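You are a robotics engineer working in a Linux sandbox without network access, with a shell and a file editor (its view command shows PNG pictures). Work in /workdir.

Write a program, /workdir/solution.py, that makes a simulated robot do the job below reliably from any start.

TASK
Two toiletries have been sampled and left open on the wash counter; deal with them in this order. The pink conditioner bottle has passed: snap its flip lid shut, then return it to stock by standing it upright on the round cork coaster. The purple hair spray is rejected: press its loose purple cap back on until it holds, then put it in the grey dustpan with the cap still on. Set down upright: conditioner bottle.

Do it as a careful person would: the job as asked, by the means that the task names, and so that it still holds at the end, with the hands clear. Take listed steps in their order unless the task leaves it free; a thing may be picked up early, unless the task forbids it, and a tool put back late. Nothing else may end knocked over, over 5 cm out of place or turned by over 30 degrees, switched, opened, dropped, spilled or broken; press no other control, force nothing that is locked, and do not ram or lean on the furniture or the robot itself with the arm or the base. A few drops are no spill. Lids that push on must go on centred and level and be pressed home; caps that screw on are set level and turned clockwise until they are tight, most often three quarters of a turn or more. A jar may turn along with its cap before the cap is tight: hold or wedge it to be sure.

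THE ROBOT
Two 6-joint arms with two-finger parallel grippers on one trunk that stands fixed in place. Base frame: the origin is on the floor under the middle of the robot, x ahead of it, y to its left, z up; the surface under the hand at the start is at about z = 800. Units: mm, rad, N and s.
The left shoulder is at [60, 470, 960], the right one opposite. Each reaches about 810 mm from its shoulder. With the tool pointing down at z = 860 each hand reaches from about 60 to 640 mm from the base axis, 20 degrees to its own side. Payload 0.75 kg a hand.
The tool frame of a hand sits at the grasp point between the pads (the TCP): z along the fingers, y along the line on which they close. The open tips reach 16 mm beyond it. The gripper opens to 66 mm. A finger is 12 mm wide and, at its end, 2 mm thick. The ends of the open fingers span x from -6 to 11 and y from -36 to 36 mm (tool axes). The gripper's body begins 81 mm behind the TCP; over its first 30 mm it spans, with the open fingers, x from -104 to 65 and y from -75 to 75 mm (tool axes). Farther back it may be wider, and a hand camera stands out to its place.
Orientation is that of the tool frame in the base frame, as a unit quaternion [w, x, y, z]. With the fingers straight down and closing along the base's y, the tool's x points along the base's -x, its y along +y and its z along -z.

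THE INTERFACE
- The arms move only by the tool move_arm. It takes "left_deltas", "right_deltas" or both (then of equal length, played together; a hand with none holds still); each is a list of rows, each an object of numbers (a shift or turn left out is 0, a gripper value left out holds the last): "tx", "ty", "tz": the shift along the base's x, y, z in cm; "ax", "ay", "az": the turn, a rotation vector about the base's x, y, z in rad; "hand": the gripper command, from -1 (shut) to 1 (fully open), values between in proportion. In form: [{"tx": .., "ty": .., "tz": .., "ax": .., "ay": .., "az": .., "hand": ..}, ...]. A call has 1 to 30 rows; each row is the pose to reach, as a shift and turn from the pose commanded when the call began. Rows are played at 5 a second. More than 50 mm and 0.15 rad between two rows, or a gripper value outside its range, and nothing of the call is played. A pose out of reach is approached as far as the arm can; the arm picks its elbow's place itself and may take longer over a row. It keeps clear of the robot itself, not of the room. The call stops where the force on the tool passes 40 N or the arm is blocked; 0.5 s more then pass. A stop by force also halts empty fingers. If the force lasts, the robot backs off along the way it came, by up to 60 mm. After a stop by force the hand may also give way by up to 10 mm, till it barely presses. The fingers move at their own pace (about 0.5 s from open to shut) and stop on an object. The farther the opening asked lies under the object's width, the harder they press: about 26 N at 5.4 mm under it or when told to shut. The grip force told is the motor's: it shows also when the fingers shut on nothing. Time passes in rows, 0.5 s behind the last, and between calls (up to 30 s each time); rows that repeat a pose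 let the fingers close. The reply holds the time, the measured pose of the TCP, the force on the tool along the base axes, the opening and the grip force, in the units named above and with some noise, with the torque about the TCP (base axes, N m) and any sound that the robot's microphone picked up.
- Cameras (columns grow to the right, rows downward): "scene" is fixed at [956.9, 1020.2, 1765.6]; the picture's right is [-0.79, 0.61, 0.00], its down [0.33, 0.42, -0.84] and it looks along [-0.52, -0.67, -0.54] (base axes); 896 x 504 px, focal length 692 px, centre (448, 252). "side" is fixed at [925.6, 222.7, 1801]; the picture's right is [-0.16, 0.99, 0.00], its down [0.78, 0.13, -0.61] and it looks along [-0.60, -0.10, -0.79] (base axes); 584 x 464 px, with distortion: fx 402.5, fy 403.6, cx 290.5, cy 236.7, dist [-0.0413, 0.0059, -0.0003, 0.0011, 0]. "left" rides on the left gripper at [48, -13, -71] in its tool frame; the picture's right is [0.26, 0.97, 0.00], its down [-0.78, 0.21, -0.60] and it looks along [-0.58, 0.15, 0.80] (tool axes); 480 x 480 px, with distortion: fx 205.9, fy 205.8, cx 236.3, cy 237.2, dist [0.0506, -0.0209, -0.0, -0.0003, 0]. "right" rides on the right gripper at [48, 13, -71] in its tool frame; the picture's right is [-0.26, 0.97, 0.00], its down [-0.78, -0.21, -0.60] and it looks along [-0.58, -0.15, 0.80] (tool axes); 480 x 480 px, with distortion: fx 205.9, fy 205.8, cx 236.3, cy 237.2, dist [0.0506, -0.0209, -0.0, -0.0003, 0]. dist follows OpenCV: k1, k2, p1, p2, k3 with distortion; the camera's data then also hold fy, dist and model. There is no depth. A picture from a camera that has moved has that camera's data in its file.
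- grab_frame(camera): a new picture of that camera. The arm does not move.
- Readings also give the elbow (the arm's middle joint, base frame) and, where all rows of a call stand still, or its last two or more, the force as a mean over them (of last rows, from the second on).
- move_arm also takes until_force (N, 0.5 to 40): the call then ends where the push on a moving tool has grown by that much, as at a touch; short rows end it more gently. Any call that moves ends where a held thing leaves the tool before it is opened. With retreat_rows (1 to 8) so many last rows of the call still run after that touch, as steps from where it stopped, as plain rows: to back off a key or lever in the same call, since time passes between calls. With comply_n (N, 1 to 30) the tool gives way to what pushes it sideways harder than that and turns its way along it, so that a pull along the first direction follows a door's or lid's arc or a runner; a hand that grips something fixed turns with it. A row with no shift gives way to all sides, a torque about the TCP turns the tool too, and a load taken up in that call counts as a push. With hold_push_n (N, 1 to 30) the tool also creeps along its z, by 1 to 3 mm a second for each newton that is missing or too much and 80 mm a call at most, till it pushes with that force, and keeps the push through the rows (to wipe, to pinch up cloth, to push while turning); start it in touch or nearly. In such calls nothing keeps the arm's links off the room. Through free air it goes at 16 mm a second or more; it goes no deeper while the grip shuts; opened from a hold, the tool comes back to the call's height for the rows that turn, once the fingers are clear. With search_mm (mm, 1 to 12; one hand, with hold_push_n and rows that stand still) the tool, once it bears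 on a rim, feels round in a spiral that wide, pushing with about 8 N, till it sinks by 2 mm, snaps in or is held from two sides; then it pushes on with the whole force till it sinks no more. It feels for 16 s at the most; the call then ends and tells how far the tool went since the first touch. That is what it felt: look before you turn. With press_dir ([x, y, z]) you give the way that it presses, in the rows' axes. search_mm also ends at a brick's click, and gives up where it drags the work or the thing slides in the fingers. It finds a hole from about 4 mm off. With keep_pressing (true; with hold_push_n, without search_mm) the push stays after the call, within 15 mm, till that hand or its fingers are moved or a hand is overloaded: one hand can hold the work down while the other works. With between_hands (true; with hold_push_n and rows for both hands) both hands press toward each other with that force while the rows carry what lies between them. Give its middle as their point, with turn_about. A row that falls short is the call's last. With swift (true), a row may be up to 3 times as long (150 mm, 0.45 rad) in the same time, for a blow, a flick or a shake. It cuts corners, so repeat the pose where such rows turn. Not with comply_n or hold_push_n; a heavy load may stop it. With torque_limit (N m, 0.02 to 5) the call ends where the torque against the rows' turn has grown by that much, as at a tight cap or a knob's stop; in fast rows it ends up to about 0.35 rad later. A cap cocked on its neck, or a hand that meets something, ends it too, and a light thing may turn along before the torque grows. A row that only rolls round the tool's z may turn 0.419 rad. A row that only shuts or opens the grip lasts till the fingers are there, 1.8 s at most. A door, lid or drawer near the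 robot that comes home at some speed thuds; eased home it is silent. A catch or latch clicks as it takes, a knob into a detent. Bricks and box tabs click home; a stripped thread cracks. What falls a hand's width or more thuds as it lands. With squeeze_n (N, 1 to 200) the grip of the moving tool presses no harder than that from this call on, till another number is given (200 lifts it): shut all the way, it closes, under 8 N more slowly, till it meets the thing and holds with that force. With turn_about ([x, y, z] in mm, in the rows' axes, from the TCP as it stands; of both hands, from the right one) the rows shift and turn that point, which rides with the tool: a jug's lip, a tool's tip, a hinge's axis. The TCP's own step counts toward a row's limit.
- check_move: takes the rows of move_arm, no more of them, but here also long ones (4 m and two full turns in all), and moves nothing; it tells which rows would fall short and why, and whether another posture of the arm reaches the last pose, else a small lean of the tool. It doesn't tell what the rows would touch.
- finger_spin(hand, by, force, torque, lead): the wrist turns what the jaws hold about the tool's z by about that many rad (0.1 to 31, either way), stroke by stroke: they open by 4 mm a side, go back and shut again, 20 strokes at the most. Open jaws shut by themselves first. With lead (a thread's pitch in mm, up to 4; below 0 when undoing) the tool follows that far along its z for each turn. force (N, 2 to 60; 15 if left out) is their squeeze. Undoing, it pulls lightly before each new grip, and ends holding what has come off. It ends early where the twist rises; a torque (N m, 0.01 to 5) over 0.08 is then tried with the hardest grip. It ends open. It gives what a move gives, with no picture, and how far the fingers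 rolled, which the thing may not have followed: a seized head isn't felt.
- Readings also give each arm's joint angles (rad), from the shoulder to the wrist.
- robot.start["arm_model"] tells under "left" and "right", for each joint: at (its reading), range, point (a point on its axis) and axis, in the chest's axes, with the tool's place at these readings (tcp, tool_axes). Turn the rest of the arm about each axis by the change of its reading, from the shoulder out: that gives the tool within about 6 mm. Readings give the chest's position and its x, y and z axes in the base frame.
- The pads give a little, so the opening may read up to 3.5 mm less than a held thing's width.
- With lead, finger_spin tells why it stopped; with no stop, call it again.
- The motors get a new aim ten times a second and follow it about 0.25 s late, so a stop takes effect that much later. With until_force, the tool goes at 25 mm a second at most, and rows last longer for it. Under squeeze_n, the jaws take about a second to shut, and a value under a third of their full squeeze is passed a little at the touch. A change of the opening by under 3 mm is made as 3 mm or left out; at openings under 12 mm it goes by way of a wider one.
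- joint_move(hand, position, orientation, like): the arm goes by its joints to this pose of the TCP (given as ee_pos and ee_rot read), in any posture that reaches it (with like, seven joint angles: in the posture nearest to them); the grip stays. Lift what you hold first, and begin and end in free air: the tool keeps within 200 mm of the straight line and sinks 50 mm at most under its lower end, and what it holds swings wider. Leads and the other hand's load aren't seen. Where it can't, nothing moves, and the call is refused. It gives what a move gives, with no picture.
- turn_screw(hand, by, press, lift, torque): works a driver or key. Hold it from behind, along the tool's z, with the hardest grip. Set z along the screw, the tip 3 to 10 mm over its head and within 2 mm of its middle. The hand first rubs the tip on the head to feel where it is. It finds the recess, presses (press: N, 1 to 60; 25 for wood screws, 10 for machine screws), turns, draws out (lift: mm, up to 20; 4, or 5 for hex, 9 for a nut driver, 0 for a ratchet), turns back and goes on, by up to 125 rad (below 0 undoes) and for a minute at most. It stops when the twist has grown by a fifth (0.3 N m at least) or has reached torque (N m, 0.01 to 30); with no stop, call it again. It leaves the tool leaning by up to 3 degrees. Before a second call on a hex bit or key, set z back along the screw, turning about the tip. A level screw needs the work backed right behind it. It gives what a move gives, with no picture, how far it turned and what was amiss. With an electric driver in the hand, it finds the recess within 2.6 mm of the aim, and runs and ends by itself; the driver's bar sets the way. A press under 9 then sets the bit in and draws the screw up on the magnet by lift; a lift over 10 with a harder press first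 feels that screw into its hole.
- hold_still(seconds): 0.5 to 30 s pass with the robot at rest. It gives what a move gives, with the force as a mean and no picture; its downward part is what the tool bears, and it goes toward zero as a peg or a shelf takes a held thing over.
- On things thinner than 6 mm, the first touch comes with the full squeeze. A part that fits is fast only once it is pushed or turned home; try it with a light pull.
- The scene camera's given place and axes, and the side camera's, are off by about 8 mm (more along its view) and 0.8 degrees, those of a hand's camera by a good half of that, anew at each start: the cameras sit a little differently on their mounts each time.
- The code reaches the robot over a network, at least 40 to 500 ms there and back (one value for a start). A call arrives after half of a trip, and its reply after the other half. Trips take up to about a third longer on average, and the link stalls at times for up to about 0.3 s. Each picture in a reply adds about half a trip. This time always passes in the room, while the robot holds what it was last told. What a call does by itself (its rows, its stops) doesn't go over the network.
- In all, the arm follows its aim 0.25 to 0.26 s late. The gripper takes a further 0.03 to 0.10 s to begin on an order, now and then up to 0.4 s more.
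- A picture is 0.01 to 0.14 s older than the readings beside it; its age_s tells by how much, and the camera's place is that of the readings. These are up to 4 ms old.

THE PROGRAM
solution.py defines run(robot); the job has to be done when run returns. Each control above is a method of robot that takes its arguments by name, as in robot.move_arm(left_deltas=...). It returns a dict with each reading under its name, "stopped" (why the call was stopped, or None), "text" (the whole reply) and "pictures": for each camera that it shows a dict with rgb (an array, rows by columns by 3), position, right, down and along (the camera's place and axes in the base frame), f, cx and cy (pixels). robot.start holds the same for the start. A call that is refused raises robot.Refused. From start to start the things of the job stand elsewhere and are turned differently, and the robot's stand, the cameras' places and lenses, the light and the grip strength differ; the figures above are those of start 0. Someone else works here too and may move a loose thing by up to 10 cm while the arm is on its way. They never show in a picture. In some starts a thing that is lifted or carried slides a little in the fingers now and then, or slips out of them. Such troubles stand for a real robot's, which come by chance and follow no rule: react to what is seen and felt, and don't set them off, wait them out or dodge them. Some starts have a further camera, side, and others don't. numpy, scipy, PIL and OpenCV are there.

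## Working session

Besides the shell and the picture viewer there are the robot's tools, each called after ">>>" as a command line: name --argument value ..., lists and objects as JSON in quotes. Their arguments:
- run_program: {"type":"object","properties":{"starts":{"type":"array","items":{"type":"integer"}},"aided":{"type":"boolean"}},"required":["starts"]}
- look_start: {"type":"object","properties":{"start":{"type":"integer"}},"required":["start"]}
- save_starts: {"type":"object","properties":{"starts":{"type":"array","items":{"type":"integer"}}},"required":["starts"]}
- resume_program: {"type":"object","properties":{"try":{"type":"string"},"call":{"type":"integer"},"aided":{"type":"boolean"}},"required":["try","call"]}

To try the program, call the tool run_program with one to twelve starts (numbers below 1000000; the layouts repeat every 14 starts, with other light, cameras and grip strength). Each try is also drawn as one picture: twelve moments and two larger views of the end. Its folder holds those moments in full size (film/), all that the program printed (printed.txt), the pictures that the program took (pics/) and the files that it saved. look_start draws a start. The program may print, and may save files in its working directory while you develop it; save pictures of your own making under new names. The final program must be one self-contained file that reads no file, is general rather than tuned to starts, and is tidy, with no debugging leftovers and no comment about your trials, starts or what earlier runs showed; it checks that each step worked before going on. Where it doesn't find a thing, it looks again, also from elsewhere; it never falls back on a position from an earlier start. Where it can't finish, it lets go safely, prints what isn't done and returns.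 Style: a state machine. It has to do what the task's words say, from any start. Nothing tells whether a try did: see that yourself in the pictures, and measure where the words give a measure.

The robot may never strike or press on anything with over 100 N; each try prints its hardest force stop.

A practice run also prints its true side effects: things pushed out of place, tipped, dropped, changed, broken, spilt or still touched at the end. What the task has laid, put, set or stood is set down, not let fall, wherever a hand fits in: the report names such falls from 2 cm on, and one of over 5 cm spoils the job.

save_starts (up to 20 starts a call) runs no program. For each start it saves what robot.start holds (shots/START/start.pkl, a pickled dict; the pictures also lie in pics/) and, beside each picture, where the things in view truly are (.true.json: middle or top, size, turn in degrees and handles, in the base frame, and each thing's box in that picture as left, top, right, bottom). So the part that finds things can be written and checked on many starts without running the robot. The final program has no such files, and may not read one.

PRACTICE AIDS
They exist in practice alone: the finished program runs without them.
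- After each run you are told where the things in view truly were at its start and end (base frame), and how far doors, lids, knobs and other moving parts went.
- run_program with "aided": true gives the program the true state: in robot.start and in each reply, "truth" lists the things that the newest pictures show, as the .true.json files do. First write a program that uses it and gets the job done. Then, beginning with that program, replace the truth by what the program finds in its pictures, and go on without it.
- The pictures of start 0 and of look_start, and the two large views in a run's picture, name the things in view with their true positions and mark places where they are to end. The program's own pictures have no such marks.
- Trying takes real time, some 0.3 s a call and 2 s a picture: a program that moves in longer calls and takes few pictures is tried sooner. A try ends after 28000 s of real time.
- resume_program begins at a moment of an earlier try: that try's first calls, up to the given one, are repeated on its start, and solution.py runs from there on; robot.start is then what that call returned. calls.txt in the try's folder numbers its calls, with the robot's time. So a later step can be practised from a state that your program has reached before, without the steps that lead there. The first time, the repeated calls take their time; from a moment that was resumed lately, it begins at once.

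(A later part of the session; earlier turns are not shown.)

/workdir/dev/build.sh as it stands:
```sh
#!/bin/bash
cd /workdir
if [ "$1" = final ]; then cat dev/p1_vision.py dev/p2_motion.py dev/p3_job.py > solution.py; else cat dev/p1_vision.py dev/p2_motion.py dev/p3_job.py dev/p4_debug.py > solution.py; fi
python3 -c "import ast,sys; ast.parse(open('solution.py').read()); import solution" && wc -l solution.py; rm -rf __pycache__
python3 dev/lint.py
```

```bash
cd /workdir; cat dev/p2_motion.py
```

```text
# ---------------------------------------------------------------- arms

class Setback(Exception):
    """A step went otherwise than planned, so the scene has to be looked at afresh."""


class Moved(Setback):
    """A thing is no longer where it was."""


UPPER_ARM, FOREARM, WRIST_TO_TCP = 305.9, 300.0, 200.0
OPEN = 66.0
CLEAR_HEIGHT = 1100.0
FINGERTIP = np.array([5.0, 0.0, 16.5])
HAND_BODY = np.r_[grid(np.linspace(-104, 65, 8), np.linspace(-75, 75, 7), [-81, -111]),
                  grid([-20, 24], [-75, -55, 55, 75], [-62]),
                  grid([35, 62], [-35, 0, 35], [-62]),
                  grid([-45, 0, 45], [-45, 0, 45], [-150, -200])]


def line(start, end, step, spin_step=0.09):
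    """Evenly spaced poses (position, orientation) after start, up to end."""
    shift, spin = end[0] - start[0], rotvec(end[1] @ start[1].T)
    count = int(np.ceil(max(np.linalg.norm(shift) / step, np.linalg.norm(spin) / spin_step, 1)))
    return [(start[0] + t * shift, turn(t * spin) @ start[1]) for t in np.arange(1, count + 1) / count]


def polyline(stops, step, spin_step=0.09):
    """The poses of line() through several stops, of which repeated ones are skipped."""
    legs = [(a, b) for a, b in zip(stops, stops[1:]) if np.abs(a[0] - b[0]).max() + np.abs(a[1] - b[1]).max() > 1e-6]
    return [pose for leg in legs for pose in line(*leg, step, spin_step)] or stops[-1:]


def backed(pose, distance):
    """The pose drawn back along the fingers."""
    return pose[0] - distance * pose[1][:, 2], pose[1]


class Arm:
    """One arm, moved so as to make up for its soft joints, with its camera and its load.

    lean is the turn from the hand's readings to its true attitude; poses given to the arm are true
    ones. aim is the pose that the motors hold, and lag how far the three big joints trail it.
    """

    def __init__(self, robot, side):
        self.robot, self.side = robot, side
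        self.shoulder = np.array([60.0, 470.0 if side == "left" else -470.0, 960.0])
        self.lean, self.mount, self.mount_fit = np.zeros(2), np.zeros(3), 0.55
        self.load, self.heard = None, ""
        self.read(robot.start)
        self.home = self.pose
        self.guess_aim()

    def guess_aim(self):
        self.lag = self.friction(self.joints(self.pos, self.read_rot)).mean(0)
        self.aim = self.led(self.pos, self.read_rot, self.lag)

    def read(self, reply):
        w, x, y, z = reply[f"{self.side}_ee_rot"]
        self.pos = np.array(reply[f"{self.side}_ee_pos"], float)
        self.read_rot = Rotation.from_quat([x, y, z, w]).as_matrix()
        self.opening = reply[f"{self.side}_opening"]
        self.angles = reply[f"{self.side}_joint angles"]
        self.heard += str(reply.get("heard", ""))

    @property
    def rot(self):
        return turn([*self.lean, 0]) @ self.read_rot

    @property
    def pose(self):
        return self.pos, self.rot

    @property
    def pitch(self):
        """How far the fingers are raised from straight down, in degrees."""
        return np.arccos(-self.rot[2, 2]) / DEG

    def wrist(self, pos, rot):
        return pos - WRIST_TO_TCP * rot[:, 2] - self.shoulder

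    def joints(self, pos, rot):
        """Swing of the arm, tilt of the upper arm from the vertical, and bend of the elbow."""
        wrist = self.wrist(pos, rot)
        span = np.clip(np.linalg.norm(wrist), 30, UPPER_ARM + FOREARM - 0.5)
        inner = np.arccos((UPPER_ARM ** 2 + span ** 2 - FOREARM ** 2) / (2 * UPPER_ARM * span))
        elbow = np.arccos((span ** 2 - UPPER_ARM ** 2 - FOREARM ** 2) / (2 * UPPER_ARM * FOREARM))
        return np.array([bearing(wrist), np.arctan2(np.hypot(*wrist[:2]), wrist[2]) - inner, elbow])

    def wrist_room(self, pos, rot):
        """By how many degrees the wrist is clear of lying straight, of folding and of rolling over."""
        swing, upper, elbow = self.joints(pos, rot)
        forearm = np.sin(upper + elbow) * heading(swing) + np.cos(upper + elbow) * UP
        across = heading(swing + np.pi / 2)
        bend = np.arccos(np.clip(forearm @ rot[:, 2], -1, 1))
        forearm_roll = np.arctan2(rot[:, 2] @ across, rot[:, 2] @ np.cross(across, forearm))
        hand_roll = np.arctan2(forearm @ rot[:, 1], -forearm @ rot[:, 0])
        return min(bend, 2.0 - bend, np.pi - abs(forearm_roll), np.pi - abs(hand_roll)) / DEG

    def strain(self, pos, rot):
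        """A cost that grows when the arm is stretched or folded, or its wrist has little room."""
        wrist = self.wrist(pos, rot)
        return (0.4 * max(0, np.linalg.norm(wrist) - 540) + 0.3 * max(0, 150 - np.hypot(*wrist[:2]))
                + 0.15 * max(0, 27 - self.wrist_room(pos, rot)) ** 2)

    @staticmethod
    def friction(joints):
        """The least and the most by which the three big joints trail their aim."""
        upper, fore = np.sin(joints[1]), np.sin(joints[1] + joints[2])
        weight = (17 + (42 if upper > 0 else 15) * upper) * (0.4 + 0.6 * fore)
        elbow = (9 + 10 * fore) * (1 + max(upper, 0))
        return np.array([[-3.5, -weight, -elbow], [3.5, 12 - 5 * upper, 0]]) / 1000

    def led(self, pos, rot, lag):
        """The pose to aim at for the hand to come to this one."""
        swing, upper, _ = self.joints(pos, rot)
        across = heading(swing + np.pi / 2)
        elbow = self.shoulder + UPPER_ARM * (np.sin(upper) * heading(swing) + np.cos(upper) * UP)
        for centre, spin in ((elbow, across * lag[2]), (self.shoulder, across * lag[1]), (self.shoulder, UP * lag[0])):
            pos, rot = centre + turn(spin) @ (pos - centre), turn(spin) @ rot
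        return pos, rot

    def row(self, pos, rot):
        values = np.r_[(pos - self.aim[0]) / 10, rotvec(rot @ self.aim[1].T)]
        return dict(zip(("tx", "ty", "tz", "ax", "ay", "az"), map(float, values)))

    def send(self, rows, **options):
        reply = self.robot.move_arm(**{f"{self.side}_deltas": rows}, **options)
        self.read(reply)
        return reply["stopped"]

    def reaches(self, poses):
        rows = [self.row(pos, turn([*-self.lean, 0]) @ rot) for pos, rot in poses]
        return f"{self.side} hand would fall short" not in self.robot.check_move(**{f"{self.side}_deltas": rows})

    def follow(self, path, pressing=False):
        """Go through the poses; pressing tells that something may keep the hand from the last."""
        for first in range(0, len(path), 22):
            self.play(path[first:first + 22], pressing)
        if not pressing and np.linalg.norm(self.pos - path[-1][0]) > 25:
            raise Setback(f"the {self.side} hand fell short")

    def play(self, path, pressing):
        path = [(self.pos, self.read_rot)] + [(pos, turn([*-self.lean, 0]) @ rot) for pos, rot in path]
        joints = np.array([self.joints(*pose) for pose in path])
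        lag, gone, way, aims = self.lag, np.zeros(3), np.zeros(3), []
        for pose, here, step in zip(path, joints, np.diff(joints, axis=0, append=joints[-1:])):
            gone = np.where(step * gone < 0, step, gone + step)
            way = np.where(np.abs(gone) > 0.0015, np.sign(gone), way)
            low, high = self.friction(here)
            lag = np.where(way > 0, high, np.where(way < 0, low, np.clip(lag, low, high)))
            aims.append(self.led(*pose, lag))
        stopped = self.send([self.row(*aim) for aim in polyline([self.aim, *aims], 48, 0.145)])

        if pressing and not stopped:
            self.lag, self.aim = lag, aims[-1]
            return
        reached = self.joints(self.pos, self.read_rot)
        low, high = self.friction(reached)
        trailing = lag + (joints[-1] - reached) * (not stopped)
        slid = (np.abs(gone) > 0.004) & (np.abs(reached - joints[0]) > 0.003)
        self.lag = np.clip(np.where(slid, (trailing + 2 * lag) / 3, trailing), low - 0.002, high + 0.002)
        self.aim = self.led(self.pos, self.read_rot, self.lag)
        if stopped:
            raise Setback(f"the {self.side} arm stopped: {stopped}")

    def move(self, pose, step=20, pressing=False):
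        self.follow(line(self.pose, pose, step), pressing)

    def shift(self, by, step=20):
        self.move((self.pos + by, self.rot), step)

    def unwind(self):
        """Raise a wrist that has rolled over and bring it back to its usual posture."""
        forearm_roll, bend, hand_roll = self.angles[4:]
        if bend > 0 and max(abs(forearm_roll), abs(hand_roll)) < 2.95:
            return
        above = np.r_[self.pos[:2], CLEAR_HEIGHT + 20]
        self.move((above, self.rot), pressing=True)
        if self.pos[2] < CLEAR_HEIGHT - 30:
            raise Setback(f"the {self.side} hand cannot rise to unwind its wrist")
        rot = tool(bearing(above - self.shoulder), 0)
        swing, upper, elbow = self.joints(above, rot)
        self.read(self.robot.joint_move(hand=self.side, position=above.tolist(),
                                        orientation=np.roll(Rotation.from_matrix(rot).as_quat(), 1).tolist(),
                                        like=[float(a) for a in (swing, upper, 0, elbow, 0, 1.5, 0)]))
        self.guess_aim()

    def grip(self, opening, squeeze=200):
        self.send([{"hand": float(2 * opening / OPEN - 1)}] * 4, squeeze_n=squeeze)

    def hold(self, thing):
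        """Note how a thing lies in the hand: its foot and its axes in the tool frame."""
        frame = turn([*thing.lean, 0]) @ self.read_rot
        self.load = (thing, (thing.foot - self.pos) @ frame, frame.T @ turn(thing.yaw * UP))

    def held(self):
        """The load as the hand's camera should see it now."""
        thing, foot, axes = self.load
        lean = righting(self.read_rot @ axes[:, 2])
        frame = turn(lean) @ self.read_rot
        return replace(thing, foot=self.pos + frame @ foot, yaw=bearing(frame @ axes[:, 0]), lean=lean[:2])

    def pose_for(self, place, rot):
        """The pose, turned about like rot, in which the load stands upright on a place."""
        _, foot, axes = self.load
        rot = turn(righting(rot @ axes[:, 2])) @ rot
        return place - rot @ foot, rot

    def outer_points(self):
        """Points on the outside of the hand and its load, in the tool frame."""
        points = [HAND_BODY] + [finger(self.opening, side, whole=True) for side in (1, -1)]
        if self.load:
            thing, foot, axes = self.load
            points.append(foot + np.concatenate(thing.local_parts())[::2] @ axes.T)
        return np.concatenate(points)

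    def look(self):
        """The view from the hand, past its fingers and its load; both are measured on the way."""
        picture = self.robot.grab_frame(camera=self.side)["pictures"][self.side]
        view = View(picture, self)
        if self.opening > OPEN - 3 and self.mount_fit < 0.82:
            mount, fit = find_mount(view, self)
            if fit > self.mount_fit:
                self.mount, self.mount_fit = mount, fit
                view = View(picture, self)
        view.hide([self.pos + finger(self.opening, side, whole=True) @ self.read_rot.T for side in (1, -1)])
        if self.load:
            self.check_load(view)
            view.hide(view.parts(self.held()))
        return view

    def check_load(self, view):
        """Measure the load in the fingers; if it is not where it was, see how far it has slid."""
        expected = self.held()
        if self.opening < 30:
            raise Setback(f"the {expected.kind.name} slipped out")
        seen = remeasure_load(view, expected, heading(bearing(self.rot[:, 2])))
        if seen is None:
            raise Setback(f"the {expected.kind.name} is not where it was in the fingers")
        self.hold(seen)
```

```bash
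cd /workdir; cat dev/p3_job.py
```

```text
# ---------------------------------------------------------------- the job

CARRY_HEIGHT = 22.0
PAN_FLOOR = 5.0
CAP_PITCHES = (40, 45, 35)
MOST_SETBACKS = 10
MOST_VISITS = 14


def posts(thing):
    """Upright cylinders (x, y, top, radius, height) that cover a thing."""
    if thing.kind is DUSTPAN:
        sides = [(x, y, np.interp(x, [PAN_LIP, 30], [4, 52]), 5) for x in np.arange(-100, PAN_BACK, 12)
                 for y in (-PAN_HALF_WIDTH, PAN_HALF_WIDTH)]
        back = [(PAN_BACK - 4, y, 52, 8) for y in np.arange(-PAN_HALF_WIDTH, PAN_HALF_WIDTH + 1, 10)]
        handle = [(x, 0, 64, 12) for x in np.linspace(PAN_BACK, PAN_END - 8, 11)]
        floor = [(x, y, PAN_FLOOR, 40) for x, y in grid([-100, -50, 0, 50], [-90, -45, 0, 45, 90])]
        local = sides + back + handle + floor
    elif thing.kind is BOTTLE:
        lid_edge = HINGE + turn([0, thing.lid, 0]) @ [-41, 0, 0]
        local = [(0, -15, 165, 24), (0, 15, 165, 24), (0, 0, 205, 24), (lid_edge[0] * 0.7, 0, lid_edge[2] + 4, 20)]
    else:
        local = [(0, 0, thing.kind.height, thing.kind.radius)]
    local = np.array(local, float)
    return np.c_[thing.point(local[:, :3]), local[:, 3], local[:, 2]]


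def hinge_axis(bottle, arm):
    """The direction along the lid's hinge that leads away from the arm."""
    axis = heading(bottle.yaw + np.pi / 2)
    return axis if axis @ (bottle.foot - arm.shoulder) > 0 else -axis


class Job:
    """The state machine. Each state is a method that does one step and returns the next state.

    The two inspecting states look at the scene and decide what is left to do; every setback
    leads back to one of them.
    """

    def __init__(self, robot):
        self.robot = robot
        self.left, self.right = Arm(robot, "left"), Arm(robot, "right")
        self.fixed_cameras = [name for name in ("scene", "side") if name in robot.start["pictures"]]
        self.things, self.marks, self.done = {}, {}, set()
        self.visits, self.trail = Counter(), []

    def run(self):
        stages = ((self.left, self.inspect_bottle), (self.right, self.inspect_spray))
        for arm, inspect in stages:
            if not self.run_stage(arm, inspect):
                break
        steps = ("shut the conditioner's lid", "stand the conditioner on the coaster",
                 "cap the hair spray", "put the hair spray in the dustpan")
        missing = [text for key, text in zip(("lid", "coaster", "cap", "dustpan"), steps) if key not in self.done]
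        print("Not done: " + "; ".join(missing) if missing else "All done.")

    def run_stage(self, arm, inspect):
        state, setbacks = inspect, 0
        while state and setbacks <= MOST_SETBACKS and self.visits[state] < MOST_VISITS:
            print(state.__name__)
            self.visits[state] += 1
            try:
                state = state()
            except (Setback, self.robot.Refused) as trouble:
                print("setback:", trouble)
                setbacks += 1
                self.withdraw(arm)
                state = inspect
        self.withdraw(arm)
        self.attempt(self.travel, arm, arm.home)
        return state is None

    def attempt(self, action, *arguments):
        try:
            action(*arguments)
        except (Setback, self.robot.Refused) as trouble:
            print("setback:", trouble)

    # ------------------------------------------------------------ states: the conditioner

    def inspect_bottle(self):
        bottle = self.find(self.left, BOTTLE)
        if bottle.lid > 30 * DEG:
            self.done.discard("lid")
        if "lid" not in self.done:
            return self.tip_lid if bottle.lid > 65 * DEG else self.snap_lid
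        self.things[BOTTLE.name] = replace(bottle, lid=0.0, latched=True)
        bottle = self.observe(self.left, BOTTLE, loosely=True)
        coaster = self.find(self.left, COASTER)
        if apart(bottle.foot, coaster.foot) < 20:
            self.done.add("coaster")
            return None
        self.mark(COASTER)
        self.find(self.left, DUSTPAN)
        return self.take_bottle

    def tip_lid(self):
        """Pinch the open lid lightly and swing it past the upright; a push would tip the bottle."""
        arm = self.left

        def pinch(bottle, angle):
            along = hinge_axis(bottle, arm)
            inward = unit(bottle.lid_point(0, 0, angle) - bottle.lid_point(1, 0, angle))
            rot = np.column_stack([inward, np.cross(along, inward), along])
            return bottle.lid_point(31, LID_MIDDLE, angle) - 10 * along, rot

        def before_lid(bottle, gap):
            pos, rot = backed(pinch(bottle, bottle.lid), gap)
            return pos + 0.4 * max(gap - 45, 0) * rot[:, 0], rot

        arm.grip(32)
        bottle = self.approach(arm, BOTTLE, before_lid, (115, 45, 0))
        arm.grip(0, squeeze=3)
        if not 4 < arm.opening < 18:
            raise Setback("the fingers missed the flip lid")
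        angles = np.linspace(bottle.lid, 47 * DEG, 16)[1:]
        arm.follow([pinch(bottle, angle) for angle in angles])
        arm.grip(arm.opening + 8)
        arm.move(backed(arm.pose, 55), step=8)
        self.things[BOTTLE.name] = replace(bottle, lid=50 * DEG)
        return self.tip_lid if self.observe(arm, BOTTLE).lid > 65 * DEG else self.snap_lid

    def snap_lid(self):
        """Press the lid down with the shut fingertips until it clicks."""
        arm = self.left
        bottle = self.things[BOTTLE.name]
        arm.grip(0)
        rot = self.choose_attitude(arm, bottle.lid_point(32, 25, bottle.lid), (62, 70, 78), ignore=BOTTLE,
                                   yaw=bearing(hinge_axis(bottle, arm)), spread=20)

        def on_lid(bottle, angle, gap):
            return bottle.lid_point(27 + 5 * min(angle, 1), 9 + gap, angle) - rot @ FINGERTIP, rot

        bottle = self.approach(arm, BOTTLE, lambda seen, gap: backed(on_lid(seen, seen.lid, 14), gap), (70, 0))
        arm.heard = ""
        angles = np.linspace(bottle.lid, 0, 2 + int(abs(bottle.lid) / (7 * DEG)))
        arm.follow([on_lid(bottle, angle, 0) for angle in angles], pressing=True)
        for depth in (6, 12, 18):
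            if "click" not in arm.heard:
                arm.move(on_lid(bottle, 0, -depth), step=3, pressing=True)
        arm.move(on_lid(bottle, 0, 12), step=8)
        arm.move(backed(arm.pose, 30))
        self.things[BOTTLE.name] = replace(bottle, lid=0)
        if self.observe(arm, BOTTLE).lid > (7 if "click" in arm.heard else 2.5) * DEG:
            raise Setback("the flip lid is not shut")
        self.done.add("lid")
        return self.inspect_bottle

    def take_bottle(self):
        arm, coaster, seen_from_above = self.left, self.things[COASTER.name], self.things[BOTTLE.name]

        def grasp(bottle, gap):
            return backed((bottle.point([0, 0, 124]), tool(bearing(hinge_axis(bottle, arm)), 55 * DEG)), gap)

        bottle = self.take(arm, BOTTLE, grasp, (130, 70, 0))
        if apart(bottle.foot, seen_from_above.foot) < 25:
            # The hand's readings are off by another amount in this posture than at the lookout.
            self.things[COASTER.name] = replace(coaster, foot=coaster.foot + bottle.foot - seen_from_above.foot)
        return self.stand_bottle

    def stand_bottle(self):
        self.deliver(self.left, COASTER, COASTER.height, self.left.rot)
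        return self.inspect_bottle

    # ------------------------------------------------------------ states: the hair spray

    def inspect_spray(self):
        can = self.find(self.right, CAN, CAPPED_CAN)
        pan = self.find(self.right, DUSTPAN)
        if can.kind is CAN:
            self.done.discard("cap")
            self.right.heard = ""
            self.find(self.right, CAP)
            return self.take_cap
        self.things.pop(CAP.name, None)
        if "snap" not in self.right.heard:
            return self.retake_cap
        self.done.add("cap")
        x, y, _ = pan.local(can.foot)
        if abs(x) < 50 and abs(y) < 80:
            self.done.add("dustpan")
            return None
        self.mark(DUSTPAN)
        return self.take_can

    def take_cap(self):
        arm, height = self.right, 27 * UP
        rot = self.choose_attitude(arm, self.things[CAP.name].foot + height, CAP_PITCHES, ignore=CAP)
        self.take(arm, CAP, lambda cap, gap: backed((cap.foot + height, rot), gap), (110, 50, 0))
        return self.fit_cap

    def fit_cap(self):
        """Look at the whole can past the cap, then lower the cap over the valve, centred and level."""
        arm = self.right
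        top = self.things[CAN.name].foot + 180 * UP
        rot = self.choose_attitude(arm, top, (arm.pitch,), ignore=CAN)
        yaw = bearing(rot[:, 2])
        beside = min((top - 65 * heading(yaw) + side * heading(yaw + np.pi / 2) for side in (85, -85)),
                     key=lambda pos: arm.strain(pos, rot) - 0.1 * arm.wrist_room(pos, rot)) - top

        def over(can, height):
            return arm.pose_for(can.foot + height * UP + beside * (height > 180), rot)

        try:
            can = self.approach(arm, CAN, over, (190, 166, 150), tolerance=2)
        except Moved as trouble:
            if self.visits[self.fit_cap] % 3 == 0:
                raise
            print(trouble)
            arm.shift(max(over(self.things[CAN.name], 190)[0][2] - arm.pos[2], 0) * UP, step=10)
            self.things[CAN.name] = self.hint([CAN]) or self.things[CAN.name]
            return self.fit_cap
        arm.move(over(can, CAP_SEAT), step=4, pressing=True)
        if arm.pos[2] > over(can, CAP_SEAT + 9)[0][2]:
            arm.move(over(can, 175), step=8)
            return self.fit_cap
        return self.press_cap

    def retake_cap(self):
        """Grip a cap that lies on the can but has not been heard to snap."""
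        arm, height = self.right, (CAP_SEAT + 27) * UP
        rot = self.choose_attitude(arm, self.things[CAN.name].foot + height, CAP_PITCHES, ignore=CAN)
        arm.grip(OPEN)
        self.approach(arm, CAN, lambda can, gap: backed((can.foot + height, rot), gap), (110, 50, 0))
        arm.grip(0)
        return self.press_cap

    def press_cap(self):
        arm = self.right
        pos, rot = arm.pose
        for depth in (7, 12, 17, 22):
            if "snap" not in arm.heard:
                arm.move((pos - depth * UP, rot), step=3, pressing=True)
        arm.move((pos, rot))
        self.things[CAN.name] = replace(self.things[CAN.name], kind=CAPPED_CAN)
        self.let_go(arm)
        if "snap" not in arm.heard:
            raise Setback("the cap has not snapped on")
        return self.inspect_spray

    def take_can(self):
        arm, height = self.right, 95 * UP
        rot = self.choose_attitude(arm, self.things[CAN.name].foot + height, (55, 60), ignore=CAN)
        self.take(arm, CAN, lambda can, gap: backed((can.foot + height, rot), gap), (120, 55, 0))
        return self.bin_can

    def bin_can(self):
        arm = self.right
        rot = self.choose_attitude(arm, self.things[DUSTPAN.name].foot + 110 * UP, (arm.pitch,), ignore=DUSTPAN)
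        self.deliver(arm, DUSTPAN, PAN_FLOOR, rot)
        return self.inspect_spray

    # ------------------------------------------------------------ seeing

    def fixed_views(self):
        return {name: View(self.robot.grab_frame(camera=name)["pictures"][name]) for name in self.fixed_cameras}

    def note(self, arm, thing):
        arm.lean = thing.lean
        self.things[thing.kind.name] = thing
        return thing

    def find(self, arm, *kinds):
        """Find a thing of one of these kinds with the hand's camera; a doubtful match needs two views."""
        if arm.opening < OPEN - 3:
            arm.grip(OPEN)
        doubtful = []
        for spot, swing in self.likely_spots(arm, kinds):
            pose = self.lookout(arm, spot, swing)
            if np.linalg.norm(pose[0] - arm.pos) > 30 or np.linalg.norm(rotvec(pose[1] @ arm.rot.T)) > 10 * DEG:
                self.travel(arm, pose)
            view = arm.look()
            if kinds[0] in (COASTER, DUSTPAN):
                for tall in (thing for thing in self.things.values() if thing.kind.height > 100):
                    view.hide(view.parts(replace(tall, lean=None)))
            found = best(search(view, kind, spot, 190) for kind in kinds)
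            if found is None:
                continue
            found = best([found, measure(view, found)])
            confirmed = any(apart(found.foot, foot) < 25 < apart(arm.pos, seen_from) for foot, seen_from in doubtful)
            if confirmed or found.fit > found.kind.least_fit + 0.15:
                return self.note(arm, found)
            doubtful.append((found.foot, arm.pos))
        raise Setback(f"the {kinds[0].name} is nowhere to be seen")

    def likely_spots(self, arm, kinds):
        """Where it was last seen, where the fixed cameras show it, and then all over the counter."""
        known = self.things.get(kinds[0].name)
        if known:
            yield known.foot, 0
        hint = self.hint(kinds)
        if hint:
            for swing in (0, 35 * DEG, -35 * DEG):
                yield hint.foot, swing
        for spot in grid([430], np.arange(-450, 400, 200), [COUNTER]):
            if apart(spot, arm.shoulder) < 750:
                yield spot, 0

    def hint(self, kinds):
        return best(search(view, kind) for view in self.fixed_views().values() for kind in kinds)

    def lookout(self, arm, spot, swing):
        """A pose above everything from which the hand's camera sees a spot at a slant."""
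        outward, distance = bearing(spot - arm.shoulder), apart(spot, arm.shoulder)
        back = np.clip(170, distance - 520, distance - 170)
        pos = spot - back * heading(outward + swing)
        return np.r_[pos[:2], CLEAR_HEIGHT], tool(outward + swing, 15 * DEG)

    def observe(self, arm, kind, loosely=False):
        """Measure a thing anew from where the hand is."""
        view, known = arm.look(), self.things[kind.name]
        seen = remeasure(view, known, loosely)
        if seen is None:
            seen = search(view, known.kind, known.foot) if loosely else remeasure(view, known, True)
        if seen is None:
            raise Moved(f"lost sight of the {kind.name}")
        return self.note(arm, seen)

    def mark(self, kind):
        """Note where the fixed cameras show a thing, so that they can tell later if it has moved."""
        near = self.things[kind.name].foot
        self.marks[kind] = {name: search(view, kind, near, 80) for name, view in self.fixed_views().items()}

    def follow_marks(self, kind):
        """Shift a thing's known place by as much as the fixed cameras saw it move."""
        moves = []
        for name, view in self.fixed_views().items():
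            before = self.marks[kind][name]
            now = before and best([measure(view, before), search(view, kind, before.foot)])
            if now:
                moves.append((now.fit * now.colour, name, before, now))
        if not moves:
            return False
        _, name, before, now = max(moves)
        if apart(now.foot, before.foot) < 8:
            return False
        known = self.things[kind.name]
        self.things[kind.name] = replace(known, foot=known.foot + now.foot - before.foot,
                                         yaw=known.yaw + now.yaw - before.yaw)
        self.marks[kind] = dict.fromkeys(self.fixed_cameras) | {name: now}
        return True

    # ------------------------------------------------------------ moving

    def obstacles(self, ignore=None):
        return np.concatenate([np.zeros((0, 5))] + [posts(thing) for name, thing in self.things.items()
                                                    if not (ignore and name == ignore.name)])

    def room(self, arm, poses, ignore=None):
        """The least distance from the hand and its load to the known things, over these poses."""
        obstacles = self.obstacles(ignore)
        x, y, top, radius, _ = obstacles[obstacles[:, 4] > 10].T
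        least, outer = np.inf, arm.outer_points()
        for pos, rot in poses:
            points = (pos + outer @ rot.T)[:, :, None]
            aside, above = np.hypot(points[:, 0] - x, points[:, 1] - y) - radius, points[:, 2] - top
            least = np.maximum(aside, above).min(initial=least)
        return least

    def bare(self, spot, radius):
        """Whether the counter is free of known things round a spot."""
        obstacles = self.obstacles()
        return np.all(apart(obstacles.T, spot) > obstacles[:, 3] + radius + 10)

    def choose_attitude(self, arm, point, pitches, ignore=None, yaw=None, spread=110):
        """The orientation in which the hand comes to a point with most room and least strain."""
        yaw = bearing(point - arm.shoulder) if yaw is None else yaw
        options = []
        for swing, pitch in grid(np.arange(-spread, spread + 1, 10), pitches):
            rot = tool(yaw + swing * DEG, pitch * DEG)
            poses = [backed((point, rot), gap) for gap in ((0,) if arm.load else (110, 55, 0))]
            strain = max(arm.strain(*pose) for pose in poses)
            if arm.load:
                strain += max(arm.strain(*pose) for pose in line(arm.pose, poses[0], 15))
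            cost = (0.1 * abs(swing) + 0.3 * abs(pitch - pitches[0]) + strain
                    + 2 * np.linalg.norm(rotvec(rot @ arm.rot.T)) - min(self.room(arm, poses, ignore), 35))
            options.append((cost, poses))
        for _, poses in sorted(options, key=lambda option: option[0])[:8]:
            if arm.reaches(poses):
                return poses[0][1]
        raise Setback(f"the {arm.side} hand cannot get there")

    def route(self, arm, goal, step, detours=()):
        """The poses on the way: straight, by a detour, or over the top, whichever first has room."""
        wanted = np.clip(self.room(arm, [arm.pose, goal]), 12, 30) - 4
        ways = [[arm.pose, *vias, goal] for vias in ([], *detours)]
        ways += [[(np.r_[pos[:2], max(pos[2], height)], rot) for pos, rot in (arm.pose, goal)]
                 for height in np.arange(max(arm.pos[2], goal[0][2]), CLEAR_HEIGHT + 40, 20)]
        for stops in ways:
            in_reach = all(np.linalg.norm(arm.wrist(*stop)) < 590 for stop in stops[1:-1])
            if in_reach and self.room(arm, polyline(stops, 12)) >= wanted:
                break
        return polyline([arm.pose, *stops, goal], step)

    def travel(self, arm, goal):
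        arm.follow(self.route(arm, goal, 20 if arm.load else 30))

    def approach(self, arm, kind, plan, gaps, tolerance=3.5):
        """Go to plan(thing, gap) for each gap in turn, measuring the thing anew at every stop."""
        thing = self.things[kind.name]
        self.travel(arm, plan(thing, gaps[0]))
        for gap, next_gap in zip(gaps, [*gaps[1:], None]):
            allowed = 15 if gap == gaps[0] else 2 * tolerance if next_gap is not None else tolerance
            for tries in range(4):
                thing = self.observe(arm, kind, loosely=gap == gaps[0])
                miss = np.linalg.norm(plan(thing, gap)[0] - arm.pos)
                if miss < allowed * (1 + tries / 3):
                    break
                if miss > (45 if gap == gaps[0] else 20):
                    raise Moved(f"the {kind.name} has moved")
                arm.move(plan(thing, gap), step=8)
            else:
                raise Setback(f"the hand does not settle at the {kind.name}")
            if next_gap is not None:
                arm.move(plan(thing, next_gap), step=12)
        return thing

    def take(self, arm, kind, plan, gaps):
        """Grip a thing, lift it a little and make sure that it came along. Returns it as it stood."""
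        if arm.opening < OPEN - 3:
            arm.grip(OPEN)
        thing = self.approach(arm, kind, plan, gaps, tolerance=4.5)
        arm.grip(0)
        if not 36 < arm.opening < 52:
            raise Setback(f"the fingers missed the {kind.name}")
        arm.hold(self.things.pop(kind.name))
        self.trail = [(thing.foot, arm.rot)]
        arm.shift(CARRY_HEIGHT * UP, step=7)
        arm.look()
        return thing

    def deliver(self, arm, kind, surface, rot):
        """Carry the load low, in short legs, and set it down on a surface in the middle of a thing."""
        level, gripped_at = self.trail[0][0][2], arm.load[1]

        def above(height):
            return arm.pose_for(np.r_[self.things[kind.name].foot[:2], level + height], rot)

        path = []
        for _ in range(16):
            if self.follow_marks(kind) or not path and apart(arm.pos, above(0)[0]) > 15:
                path = self.route(arm, above(CARRY_HEIGHT), 14, self.detours(arm, above(CARRY_HEIGHT)))
            if not path:
                return self.set_down(arm, above(surface + 3))
            if np.linalg.norm(arm.load[1] - gripped_at) > 12:
                raise Setback("the load has slid in the fingers")
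            count = int(np.ceil(len(path) / np.ceil(len(path) / 8)))
            arm.follow(path[:count])
            path = path[count:]
            if arm.held().foot[2] < level + 2 * CARRY_HEIGHT:
                self.trail.append((np.r_[arm.held().foot[:2], level], arm.rot))
            arm.look()
        raise Setback(f"the load did not get to the {kind.name}")

    def detours(self, arm, goal):
        """Ways for a low load round the dustpan's handle, and in over its lip."""
        pan = self.things[DUSTPAN.name]
        side = np.sign(pan.local(arm.pos)[1])
        beyond, before = PAN_END + 74, PAN_LIP - 20
        ways = [[(beyond, -side * 45)], [(beyond, side * 45), (beyond, -side * 45)],
                [(before, side * 40)], [(before - 30, side * (PAN_HALF_WIDTH + 40)), (before - 30, side * 40)]]
        return [[(np.r_[pan.point([x, y, 0])[:2], max(arm.pos[2], goal[0][2])], goal[1]) for x, y in way]
                for way in ways]

    def set_down(self, arm, pose):
        """From this pose, lower the load until a surface bears it, and let go."""
        pos, rot = pose
        for depth in np.arange(0, 70, 6):
            before = arm.pos[2]
            arm.move((pos - depth * UP, rot), step=4, pressing=True)
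            if arm.pos[2] > pos[2] - depth + 5 and before - arm.pos[2] < 3.5:
                break
        else:
            raise Setback("nothing bears the load")
        arm.move(arm.pose)
        self.let_go(arm)

    def let_go(self, arm):
        """Open the fingers and draw them back; a load is taken to stand where it was held."""
        if arm.load and arm.load[0].kind is not CAP:
            thing = arm.held()
            self.things[thing.kind.name] = replace(thing, foot=np.r_[thing.foot[:2], COUNTER])
        arm.load = None
        arm.grip(OPEN if arm.opening > 25 else arm.opening + 8)
        arm.move(backed(arm.pose, 80), step=14)

    def withdraw(self, arm):
        """Put down what the hand holds and draw it out of the work."""
        if arm.load and arm.opening > 30:
            self.attempt(self.put_down, arm)
        if arm.load or self.room(arm, [arm.pose]) < 15:
            self.attempt(self.let_go, arm)
        self.attempt(arm.unwind)

    def put_down(self, arm):
        """Set the load down on the last bare spot that it has passed."""
        radius = arm.load[0].kind.radius
        spot, rot = next((stop for stop in reversed(self.trail) if self.bare(stop[0], radius)), self.trail[0])
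        pos, rot = arm.pose_for(spot + CARRY_HEIGHT * UP, rot)
        if apart(pos, arm.pos) < 20:
            pos = np.r_[arm.pos[:2], max(pos[2], min(arm.pos[2], pos[2] + 25))]
        else:
            pos = pos + 20 * UP
            arm.shift(20 * UP, step=7)
            self.travel(arm, (pos, rot))
        self.set_down(arm, (pos, rot))


def run(robot):
    Job(robot).run()
```

```bash
cd /workdir; cat dev/p4_debug.py; cat dev/ov.sh dev/pr.sh dev/ed.py; dev/build.sh final
```

```text
# ================= DEBUG TAIL (development only) =================
import pickle as _pk, time as _time
np.set_printoptions(precision=1, suppress=True, linewidth=200)
import builtins as _b
_lines = []
def print(*a):
    s = ' '.join(map(str, a)); _lines.append(s)
    if s.startswith(('setback', 'All', 'Not', 'calls')): _b.print(s)
class _Proxy:
    def __init__(s, r):
        s._r = r; s.start = r.start; s.Refused = r.Refused; s.n = 0; s.T = {}; s.log = [('start', {}, r.start, r.start)]; s.last = r.start; s.upd(r.start)
    def upd(s, r):
        for t in r.get('truth') or []: s.T[t['name'] + ('_top' if 'top' in t else '')] = t
    def __getattr__(s, name):
        def f(**k):
            r = getattr(s._r, name)(**k); s.n += 1; s.upd(r)
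            if 'clock' in r: s.last = r
            s.log.append((name, k, r, s.last))
            if r.get('heard') or r.get('stopped'): print('     !!', s.n, r.get('heard'), r.get('stopped'))
            if name == 'check_move' and any('short' in x for x in r if x != 'text'): print('     check', r['text'][:200])
            return r
        return f
_P = None; _shots = []; _dump = []
_TN = {'conditioner bottle': ('conditioner bottle', 97.5), 'purple cap': ('lid', 21.5), 'hair spray': ('hair spray can', 77), 'coaster': ('coaster', 3), 'dustpan': ('dustpan_top', 5)}
def _truth(th):
    n, h = _TN[th.kind.name]; t = _P.T.get(n)
    if not t: return ''
    c = np.array(t.get('centre', t.get('top')))
    s = 'true %s err %s tilt %s' % (c, th.foot + h * UP - c, t.get('tilt'))
    if th.kind is BOTTLE: s += ' yaw %.0f lid %s' % (t['yaw'] + 90, _P.T.get('conditioner bottle flip lid', {}).get('now'))
    return s
def _desc(th):
    return '%s%s %s yaw %.0f lid %.1f lean %s fit %.2f col %.2f' % (th.kind.name, '+cap' * (th.kind is CAPPED_CAN), th.foot, th.yaw / DEG, th.lid / DEG, th.lean / DEG, th.fit, th.colour)
def _overlay(view, th, label):
    im = np.ascontiguousarray(np.uint8(255 * (np.clip(view.rgb, 0, 255) / 255.) ** .7))
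    if th is not None:
        for part in view.parts(th): cv2.polylines(im, [cv2.convexHull(np.int32(view.project(part) * 8))], True, (0, 255, 0) if th.sure else (255, 0, 0), 1, cv2.LINE_AA, 3)
    cv2.putText(im, label, (4, 474), 0, .7, (255, 255, 0), 2)
    _shots.append(cv2.resize(im, (320, 320), interpolation=cv2.INTER_AREA))
_look = Arm.look
def _l(s):
    f = s.mount_fit; s.view = v = _look(s)
    if s.mount_fit != f: print('     mount', s.side, s.mount, round(s.mount_fit, 2))
    return v
Arm.look = _l
_note = Job.note
def _n(s, arm, th):
    print('   %3d see' % _P.n, _desc(th), _truth(th)); _overlay(arm.view, th, '%d' % _P.n)
    return _note(s, arm, th)
Job.note = _n
_obs = Job.observe
def _o(s, arm, kind, *a, **k):
    try: return _obs(s, arm, kind, *a, **k)
    except Setback:
        if kind.name in s.things and hasattr(arm, 'view'):
            m = measure(arm.view, s.things[kind.name]); print('   %3d LOST' % _P.n, _desc(m), _truth(m)); _overlay(arm.view, m, '%d lost' % _P.n)
        raise
Job.observe = _o
_cl = Arm.check_load
def _c(s, view):
    old = s.load
    try: _cl(s, view)
    except Setback:
        m = measure(view, s.held(), 3, 2 * DEG, 2 * DEG, True); print('   %3d LOAD?' % _P.n, _desc(m), _truth(m)); _overlay(view, m, '%d load?' % _P.n); raise
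    h = s.held(); print('   %3d held' % _P.n, _desc(h), 'in hand', s.load[1], 'd', s.load[1] - old[1], _truth(h)); _overlay(view, h, '%d held' % _P.n)
Arm.check_load = _c
_play = Arm.play
def _p(s, path, pressing):
    p0 = s.pos
    try: _play(s, path, pressing)
    finally:
        z = s.rot[:, 2]
        print('   %3d %s %s' % (_P.n, s.side[0], 'press' if pressing else 'move'), s.pos - p0, 'to', s.pos, 'yaw %.0f pitch %.0f' % (bearing(z) / DEG, np.arccos(-z[2]) / DEG), 'err', s.pos - path[-1][0], rotvec(s.rot @ path[-1][1].T) / DEG, 'F', _P.last[s.side + '_force'], 'op', s.opening, 't', _P.last['clock'])
Arm.play = _p
_grip = Arm.grip
def _g(s, *a, **k):
    _grip(s, *a, **k); print('   %3d grip' % _P.n, a, k, s.opening)
Arm.grip = _g
_fm = Job.follow_marks
def _f(s, kind):
    r = _fm(s, kind); print('   %3d marks' % _P.n, r, {k: v and (v.foot[:2], round(v.fit, 2)) for k, v in s.marks[kind].items()}); return r
Job.follow_marks = _f
MOST_SETBACKS = 4
def run(robot):
    global _P
    _P = _Proxy(robot); t0 = _time.time()
    try: Job(_P).run()
    finally:
        print('calls', _P.n, 'clock', _P.last['clock'], 'real', round(_time.time() - t0))
        open('debug.txt', 'w').write('\n'.join(_lines) + '\n')
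        _pk.dump(_P.log, open('log.pkl', 'wb'))
        for k in range(0, len(_shots), 30):
            ims = _shots[k:k + 30]; ims += [ims[0] * 0] * (-len(ims) % 6)
            cv2.imwrite('seen%d.jpg' % (k // 30), np.vstack([np.hstack(ims[i:i + 6]) for i in range(0, len(ims), 6)])[..., ::-1])
#!/bin/bash
for r in /workdir/runs/$1*; do echo -n "$(basename $r): "; grep -E '^[a-zA-Z]|!!' $r/debug.txt | sed 's/inspect_/i_/; s/  */ /g; s/ None//' | tr '\n' '|'; echo; done
#!/bin/bash
# compact printout: pr.sh run [grep-v pattern]
f=/workdir/runs/$1/debug.txt; [ -f $f ] || f=/workdir/runs/$1/printed.txt
cat $f | cut -c1-235 | sed 's/conditioner //; s/  */ /g; s/np.float64//g; s/array//g' | grep -v -E "${2:-^XXXX}"
def sub(f,*pairs):
    s=open(f).read()
    for a,b in pairs:
        assert s.count(a)==1,(f,s.count(a),a)
        s=s.replace(a,b)
    open(f,'w').write(s)
def between(f,a,b):
    s=open(f).read(); i=s.index(a); return s[i:s.index(b,i)] if b else s[i:]
1300 solution.py
unused globals set()
```

>>> run_program --starts '[2000,2001,2002,2003,2004,2005,2006]' --aided false

```text
start 2000: the program ran to its end; ended at 190 s after 171 calls; force stops 0; side effects: none; picture: runs/019_start2000/film.png
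truly, at the start (base frame, mm): conditioner bottle flip lid middle [515.0, 170.0, 1012.0], turned to 120.0 degrees (shut 0.0, open 150.0); conditioner bottle middle [480.0, 170.0, 897.0], turned -90.0 degrees; coaster middle [300.0, 220.0, 803.0], turned -90.0 degrees; hair spray can middle [377.0, -263.0, 877.0], turned 76.0 degrees; dustpan top [370.0, 30.0, 805.0], turned -90.0 degrees; lid middle [290.0, -180.0, 821.0], turned -90.0 degrees; dustpan middle [370.0, 68.0, 832.0], turned -90.0 degrees
truly, at the end (base frame, mm): conditioner bottle flip lid middle [304.0, 219.0, 1006.0], turned to -0.0 degrees (shut 0.0, open 150.0); conditioner bottle middle [305.0, 219.0, 903.0], turned -86.0 degrees; coaster middle [301.0, 219.0, 803.0], turned -90.0 degrees; hair spray can middle [387.0, 22.0, 881.0], turned 113.0 degrees; dustpan top [370.0, 30.0, 805.0], turned -90.0 degrees; lid middle [387.0, 23.0, 948.0], turned -29.0 degrees; dustpan middle [370.0, 68.0, 832.0], turned -90.0 degrees
truly, parts that move: conditioner bottle flip lid turns from 0 (shut) to 150 (open) degrees: 120 at the start, -0 to 120.5 on the way, -0 at the end; top left vanity drawer slides from 0 (shut) to 465 (open) mm: 0 at the start, 0 to 0 on the way, 0 at the end; second left vanity drawer slides from 0 (shut) to 465 (open) mm: 0 at the start, 0 to 0 on the way, 0 at the end
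inspect_bottle
tip_lid
snap_lid
inspect_bottle
take_bottle
stand_bottle
inspect_bottle
inspect_spray
take_cap
fit_cap
press_cap
inspect_spray
take_can
bin_can
inspect_spray
All done.

start 2001: the program ran to its end; ended at 170 s after 161 calls; force stops 0; side effects: none; picture: runs/019_start2001/film.png
truly, at the start (base frame, mm): conditioner bottle flip lid middle [515.0, 120.0, 1012.0], turned to 120.0 degrees (shut 0.0, open 150.0); conditioner bottle middle [480.0, 120.0, 897.0], turned -90.0 degrees; coaster middle [300.0, 170.0, 803.0], turned -90.0 degrees; hair spray can middle [352.0, -313.0, 877.0], turned -155.0 degrees; dustpan top [370.0, -20.0, 805.0], turned -90.0 degrees; lid middle [290.0, -230.0, 821.0], turned -90.0 degrees; dustpan middle [370.0, 18.0, 832.0], turned -90.0 degrees
truly, at the end (base frame, mm): conditioner bottle flip lid middle [305.0, 171.0, 1006.0], turned to -0.0 degrees (shut 0.0, open 150.0); conditioner bottle middle [305.0, 171.0, 903.0], turned -89.0 degrees; coaster middle [300.0, 169.0, 803.0], turned -90.0 degrees; hair spray can middle [381.0, -19.0, 881.0], turned -127.0 degrees; dustpan top [370.0, -20.0, 805.0], turned -90.0 degrees; lid middle [381.0, -19.0, 948.0], turned -39.0 degrees; dustpan middle [370.0, 18.0, 832.0], turned -90.0 degrees
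truly, parts that move: conditioner bottle flip lid turns from 0 (shut) to 150 (open) degrees: 120 at the start, -0 to 121.9 on the way, -0 at the end; top left vanity drawer slides from 0 (shut) to 465 (open) mm: 0 at the start, 0 to 0 on the way, 0 at the end; second left vanity drawer slides from 0 (shut) to 465 (open) mm: 0 at the start, 0 to 0 on the way, 0 at the end
inspect_bottle
tip_lid
snap_lid
inspect_bottle
take_bottle
stand_bottle
inspect_bottle
inspect_spray
take_cap
fit_cap
press_cap
inspect_spray
take_can
bin_can
inspect_spray
All done.

start 2002: the program ran to its end; ended at 164 s after 101 calls; force stops 0; side effects: none; picture: runs/019_start2002/film.png
truly, at the start (base frame, mm): conditioner bottle flip lid middle [565.0, 70.0, 1012.0], turned to 120.0 degrees (shut 0.0, open 150.0); conditioner bottle middle [530.0, 70.0, 897.0], turned -90.0 degrees; coaster middle [350.0, 120.0, 803.0], turned -90.0 degrees; hair spray can middle [437.0, -367.0, 877.0], turned -88.0 degrees; dustpan top [420.0, -70.0, 805.0], turned -90.0 degrees; lid middle [340.0, -280.0, 821.0], turned -90.0 degrees; dustpan middle [420.0, -32.0, 832.0], turned -90.0 degrees
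truly, at the end (base frame, mm): conditioner bottle flip lid middle [539.0, 70.0, 1014.0], turned to 47.3 degrees (shut 0.0, open 150.0); conditioner bottle middle [530.0, 70.0, 897.0], turned -91.0 degrees; coaster middle [350.0, 120.0, 803.0], turned -90.0 degrees; hair spray can middle [437.0, -367.0, 877.0], turned -88.0 degrees; dustpan top [420.0, -70.0, 805.0], turned -90.0 degrees; lid middle [340.0, -280.0, 821.0], turned -90.0 degrees; dustpan middle [420.0, -32.0, 832.0], turned -90.0 degrees
truly, parts that move: conditioner bottle flip lid turns from 0 (shut) to 150 (open) degrees: 120 at the start, 47.3 to 122.8 on the way, 47.3 at the end; top left vanity drawer slides from 0 (shut) to 465 (open) mm: 0 at the start, 0 to 0 on the way, 0 at the end
inspect_bottle
tip_lid
snap_lid
setback: lost sight of the conditioner bottle
inspect_bottle
snap_lid
setback: lost sight of the conditioner bottle
inspect_bottle
snap_lid
setback: lost sight of the conditioner bottle
inspect_bottle
snap_lid
setback: lost sight of the conditioner bottle
inspect_bottle
snap_lid
setback: lost sight of the conditioner bottle
inspect_bottle
snap_lid
setback: lost sight of the conditioner bottle
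inspect_bottle
snap_lid
setback: lost sight of the conditioner bottle
inspect_bottle
snap_lid
setback: lost sight of the conditioner bottle
inspect_bottle
snap_lid
setback: lost sight of the conditioner bottle
inspect_bottle
snap_lid
setback: lost sight of the conditioner bottle
inspect_bottle
snap_lid
setback: lost sight of the conditioner bottle
Not done: shut the conditioner's lid; stand the conditioner on the coaster; cap the hair spray; put the hair spray in the dustpan

start 2003: the program ran to its end; ended at 186 s after 160 calls; force stops 0; side effects: none; picture: runs/019_start2003/film.png
truly, at the start (base frame, mm): conditioner bottle flip lid middle [515.0, 70.0, 1012.0], turned to 120.0 degrees (shut 0.0, open 150.0); conditioner bottle middle [480.0, 70.0, 897.0], turned -90.0 degrees; coaster middle [300.0, 120.0, 803.0], turned -90.0 degrees; hair spray can middle [295.0, -378.0, 877.0], turned 127.0 degrees; dustpan top [370.0, -70.0, 805.0], turned -90.0 degrees; lid middle [290.0, -280.0, 821.0], turned -90.0 degrees; dustpan middle [370.0, -32.0, 832.0], turned -90.0 degrees
truly, at the end (base frame, mm): conditioner bottle flip lid middle [289.0, 120.0, 1006.0], turned to -0.0 degrees (shut 0.0, open 150.0); conditioner bottle middle [289.0, 120.0, 903.0], turned -90.0 degrees; coaster middle [300.0, 120.0, 803.0], turned -90.0 degrees; hair spray can middle [370.0, -66.0, 881.0], turned 147.0 degrees; dustpan top [370.0, -70.0, 805.0], turned -90.0 degrees; lid middle [370.0, -66.0, 948.0], turned -9.0 degrees; dustpan middle [370.0, -32.0, 832.0], turned -90.0 degrees
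truly, parts that move: conditioner bottle flip lid turns from 0 (shut) to 150 (open) degrees: 120 at the start, -0 to 125.8 on the way, -0 at the end; top left vanity drawer slides from 0 (shut) to 465 (open) mm: 0 at the start, 0 to 0 on the way, 0 at the end; second left vanity drawer slides from 0 (shut) to 465 (open) mm: 0 at the start, 0 to 0 on the way, 0 at the end
inspect_bottle
tip_lid
snap_lid
inspect_bottle
take_bottle
stand_bottle
inspect_bottle
inspect_spray
take_cap
fit_cap
press_cap
inspect_spray
take_can
bin_can
inspect_spray
All done.

start 2004: the program ran to its end; ended at 205 s after 166 calls; force stops 0; side effects: none; picture: runs/019_start2004/film.png
truly, at the start (base frame, mm): conditioner bottle flip lid middle [565.0, 270.0, 1012.0], turned to 120.0 degrees (shut 0.0, open 150.0); conditioner bottle middle [530.0, 270.0, 897.0], turned -90.0 degrees; coaster middle [350.0, 320.0, 803.0], turned -90.0 degrees; hair spray can middle [442.0, -159.0, 877.0], turned 61.0 degrees; dustpan top [420.0, 130.0, 805.0], turned -90.0 degrees; dustpan middle [420.0, 168.0, 832.0], turned -90.0 degrees
truly, at the end (base frame, mm): conditioner bottle flip lid middle [351.0, 318.0, 1006.0], turned to -0.0 degrees (shut 0.0, open 150.0); conditioner bottle middle [351.0, 318.0, 903.0], turned -91.0 degrees; coaster middle [351.0, 319.0, 803.0], turned -90.0 degrees; hair spray can middle [418.0, 135.0, 881.0], turned 79.0 degrees; dustpan top [420.0, 130.0, 805.0], turned -90.0 degrees; lid middle [418.0, 135.0, 948.0], turned -50.0 degrees; dustpan middle [420.0, 168.0, 832.0], turned -90.0 degrees
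truly, parts that move: conditioner bottle flip lid turns from 0 (shut) to 150 (open) degrees: 120 at the start, -0 to 126.5 on the way, -0 at the end; top left vanity drawer slides from 0 (shut) to 465 (open) mm: 0 at the start, 0 to 0 on the way, 0 at the end; second left vanity drawer slides from 0 (shut) to 465 (open) mm: 0 at the start, 0 to 0 on the way, 0 at the end
inspect_bottle
tip_lid
snap_lid
inspect_bottle
take_bottle
stand_bottle
inspect_bottle
inspect_spray
take_cap
fit_cap
press_cap
inspect_spray
take_can
bin_can
inspect_spray
All done.

start 2005: the program ran to its end; ended at 226 s after 171 calls; force stops 0; side effects: none; picture: runs/019_start2005/film.png
truly, at the start (base frame, mm): conditioner bottle flip lid middle [515.0, 70.0, 1012.0], turned to 120.0 degrees (shut 0.0, open 150.0); conditioner bottle middle [480.0, 70.0, 897.0], turned -90.0 degrees; coaster middle [300.0, 120.0, 803.0], turned -90.0 degrees; hair spray can middle [417.0, -340.0, 877.0], turned 152.0 degrees; dustpan top [370.0, -70.0, 805.0], turned -90.0 degrees; lid middle [290.0, -280.0, 821.0], turned -90.0 degrees; dustpan middle [370.0, -32.0, 832.0], turned -90.0 degrees
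truly, at the end (base frame, mm): conditioner bottle flip lid middle [287.0, 122.0, 1006.0], turned to -0.0 degrees (shut 0.0, open 150.0); conditioner bottle middle [287.0, 122.0, 903.0], turned -92.0 degrees; coaster middle [300.0, 120.0, 803.0], turned -90.0 degrees; hair spray can middle [359.0, -63.0, 881.0], turned -167.0 degrees; dustpan top [370.0, -70.0, 805.0], turned -90.0 degrees; lid middle [359.0, -62.0, 948.0], turned -59.0 degrees; dustpan middle [370.0, -32.0, 832.0], turned -90.0 degrees
truly, parts that move: conditioner bottle flip lid turns from 0 (shut) to 150 (open) degrees: 120 at the start, -0 to 123.3 on the way, -0 at the end; top left vanity drawer slides from 0 (shut) to 465 (open) mm: 0 at the start, 0 to 0 on the way, 0 at the end; pop-up plug slides from 0 (shut) to 11 (open) mm: -0 at the start, -0 to -0 on the way, -0 at the end; second left vanity drawer slides from 0 (shut) to 465 (open) mm: 0 at the start, 0 to 0 on the way, 0 at the end
inspect_bottle
tip_lid
snap_lid
inspect_bottle
take_bottle
stand_bottle
inspect_bottle
inspect_spray
take_cap
fit_cap
press_cap
inspect_spray
take_can
bin_can
inspect_spray
All done.

start 2006: the program ran to its end; ended at 200 s after 184 calls; force stops 0; side effects: none; picture: runs/019_start2006/film.png
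truly, at the start (base frame, mm): conditioner bottle flip lid middle [565.0, 120.0, 1012.0], turned to 120.0 degrees (shut 0.0, open 150.0); conditioner bottle middle [530.0, 120.0, 897.0], turned -90.0 degrees; coaster middle [350.0, 170.0, 803.0], turned -90.0 degrees; hair spray can middle [418.0, -204.0, 877.0], turned -2.0 degrees; dustpan top [420.0, -20.0, 805.0], turned -90.0 degrees; lid middle [340.0, -230.0, 821.0], turned -90.0 degrees; dustpan middle [420.0, 18.0, 832.0], turned -90.0 degrees
truly, at the end (base frame, mm): conditioner bottle flip lid middle [351.0, 176.0, 1006.0], turned to -0.0 degrees (shut 0.0, open 150.0); conditioner bottle middle [351.0, 176.0, 903.0], turned -89.0 degrees; coaster middle [350.0, 170.0, 803.0], turned -90.0 degrees; hair spray can middle [426.0, -19.0, 881.0], turned 24.0 degrees; dustpan top [420.0, -20.0, 805.0], turned -90.0 degrees; lid middle [426.0, -18.0, 948.0], turned -77.0 degrees; dustpan middle [420.0, 18.0, 832.0], turned -90.0 degrees
truly, parts that move: conditioner bottle flip lid turns from 0 (shut) to 150 (open) degrees: 120 at the start, -0 to 121.2 on the way, -0 at the end; top left vanity drawer slides from 0 (shut) to 465 (open) mm: 0 at the start, 0 to 0 on the way, 0 at the end; second left vanity drawer slides from 0 (shut) to 465 (open) mm: 0 at the start, 0 to 0 on the way, 0 at the end
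inspect_bottle
tip_lid
snap_lid
inspect_bottle
take_bottle
setback: the conditioner bottle is not where it was in the fingers
inspect_bottle
take_bottle
stand_bottle
inspect_bottle
inspect_spray
take_cap
fit_cap
press_cap
inspect_spray
take_can
bin_can
inspect_spray
All done.
```

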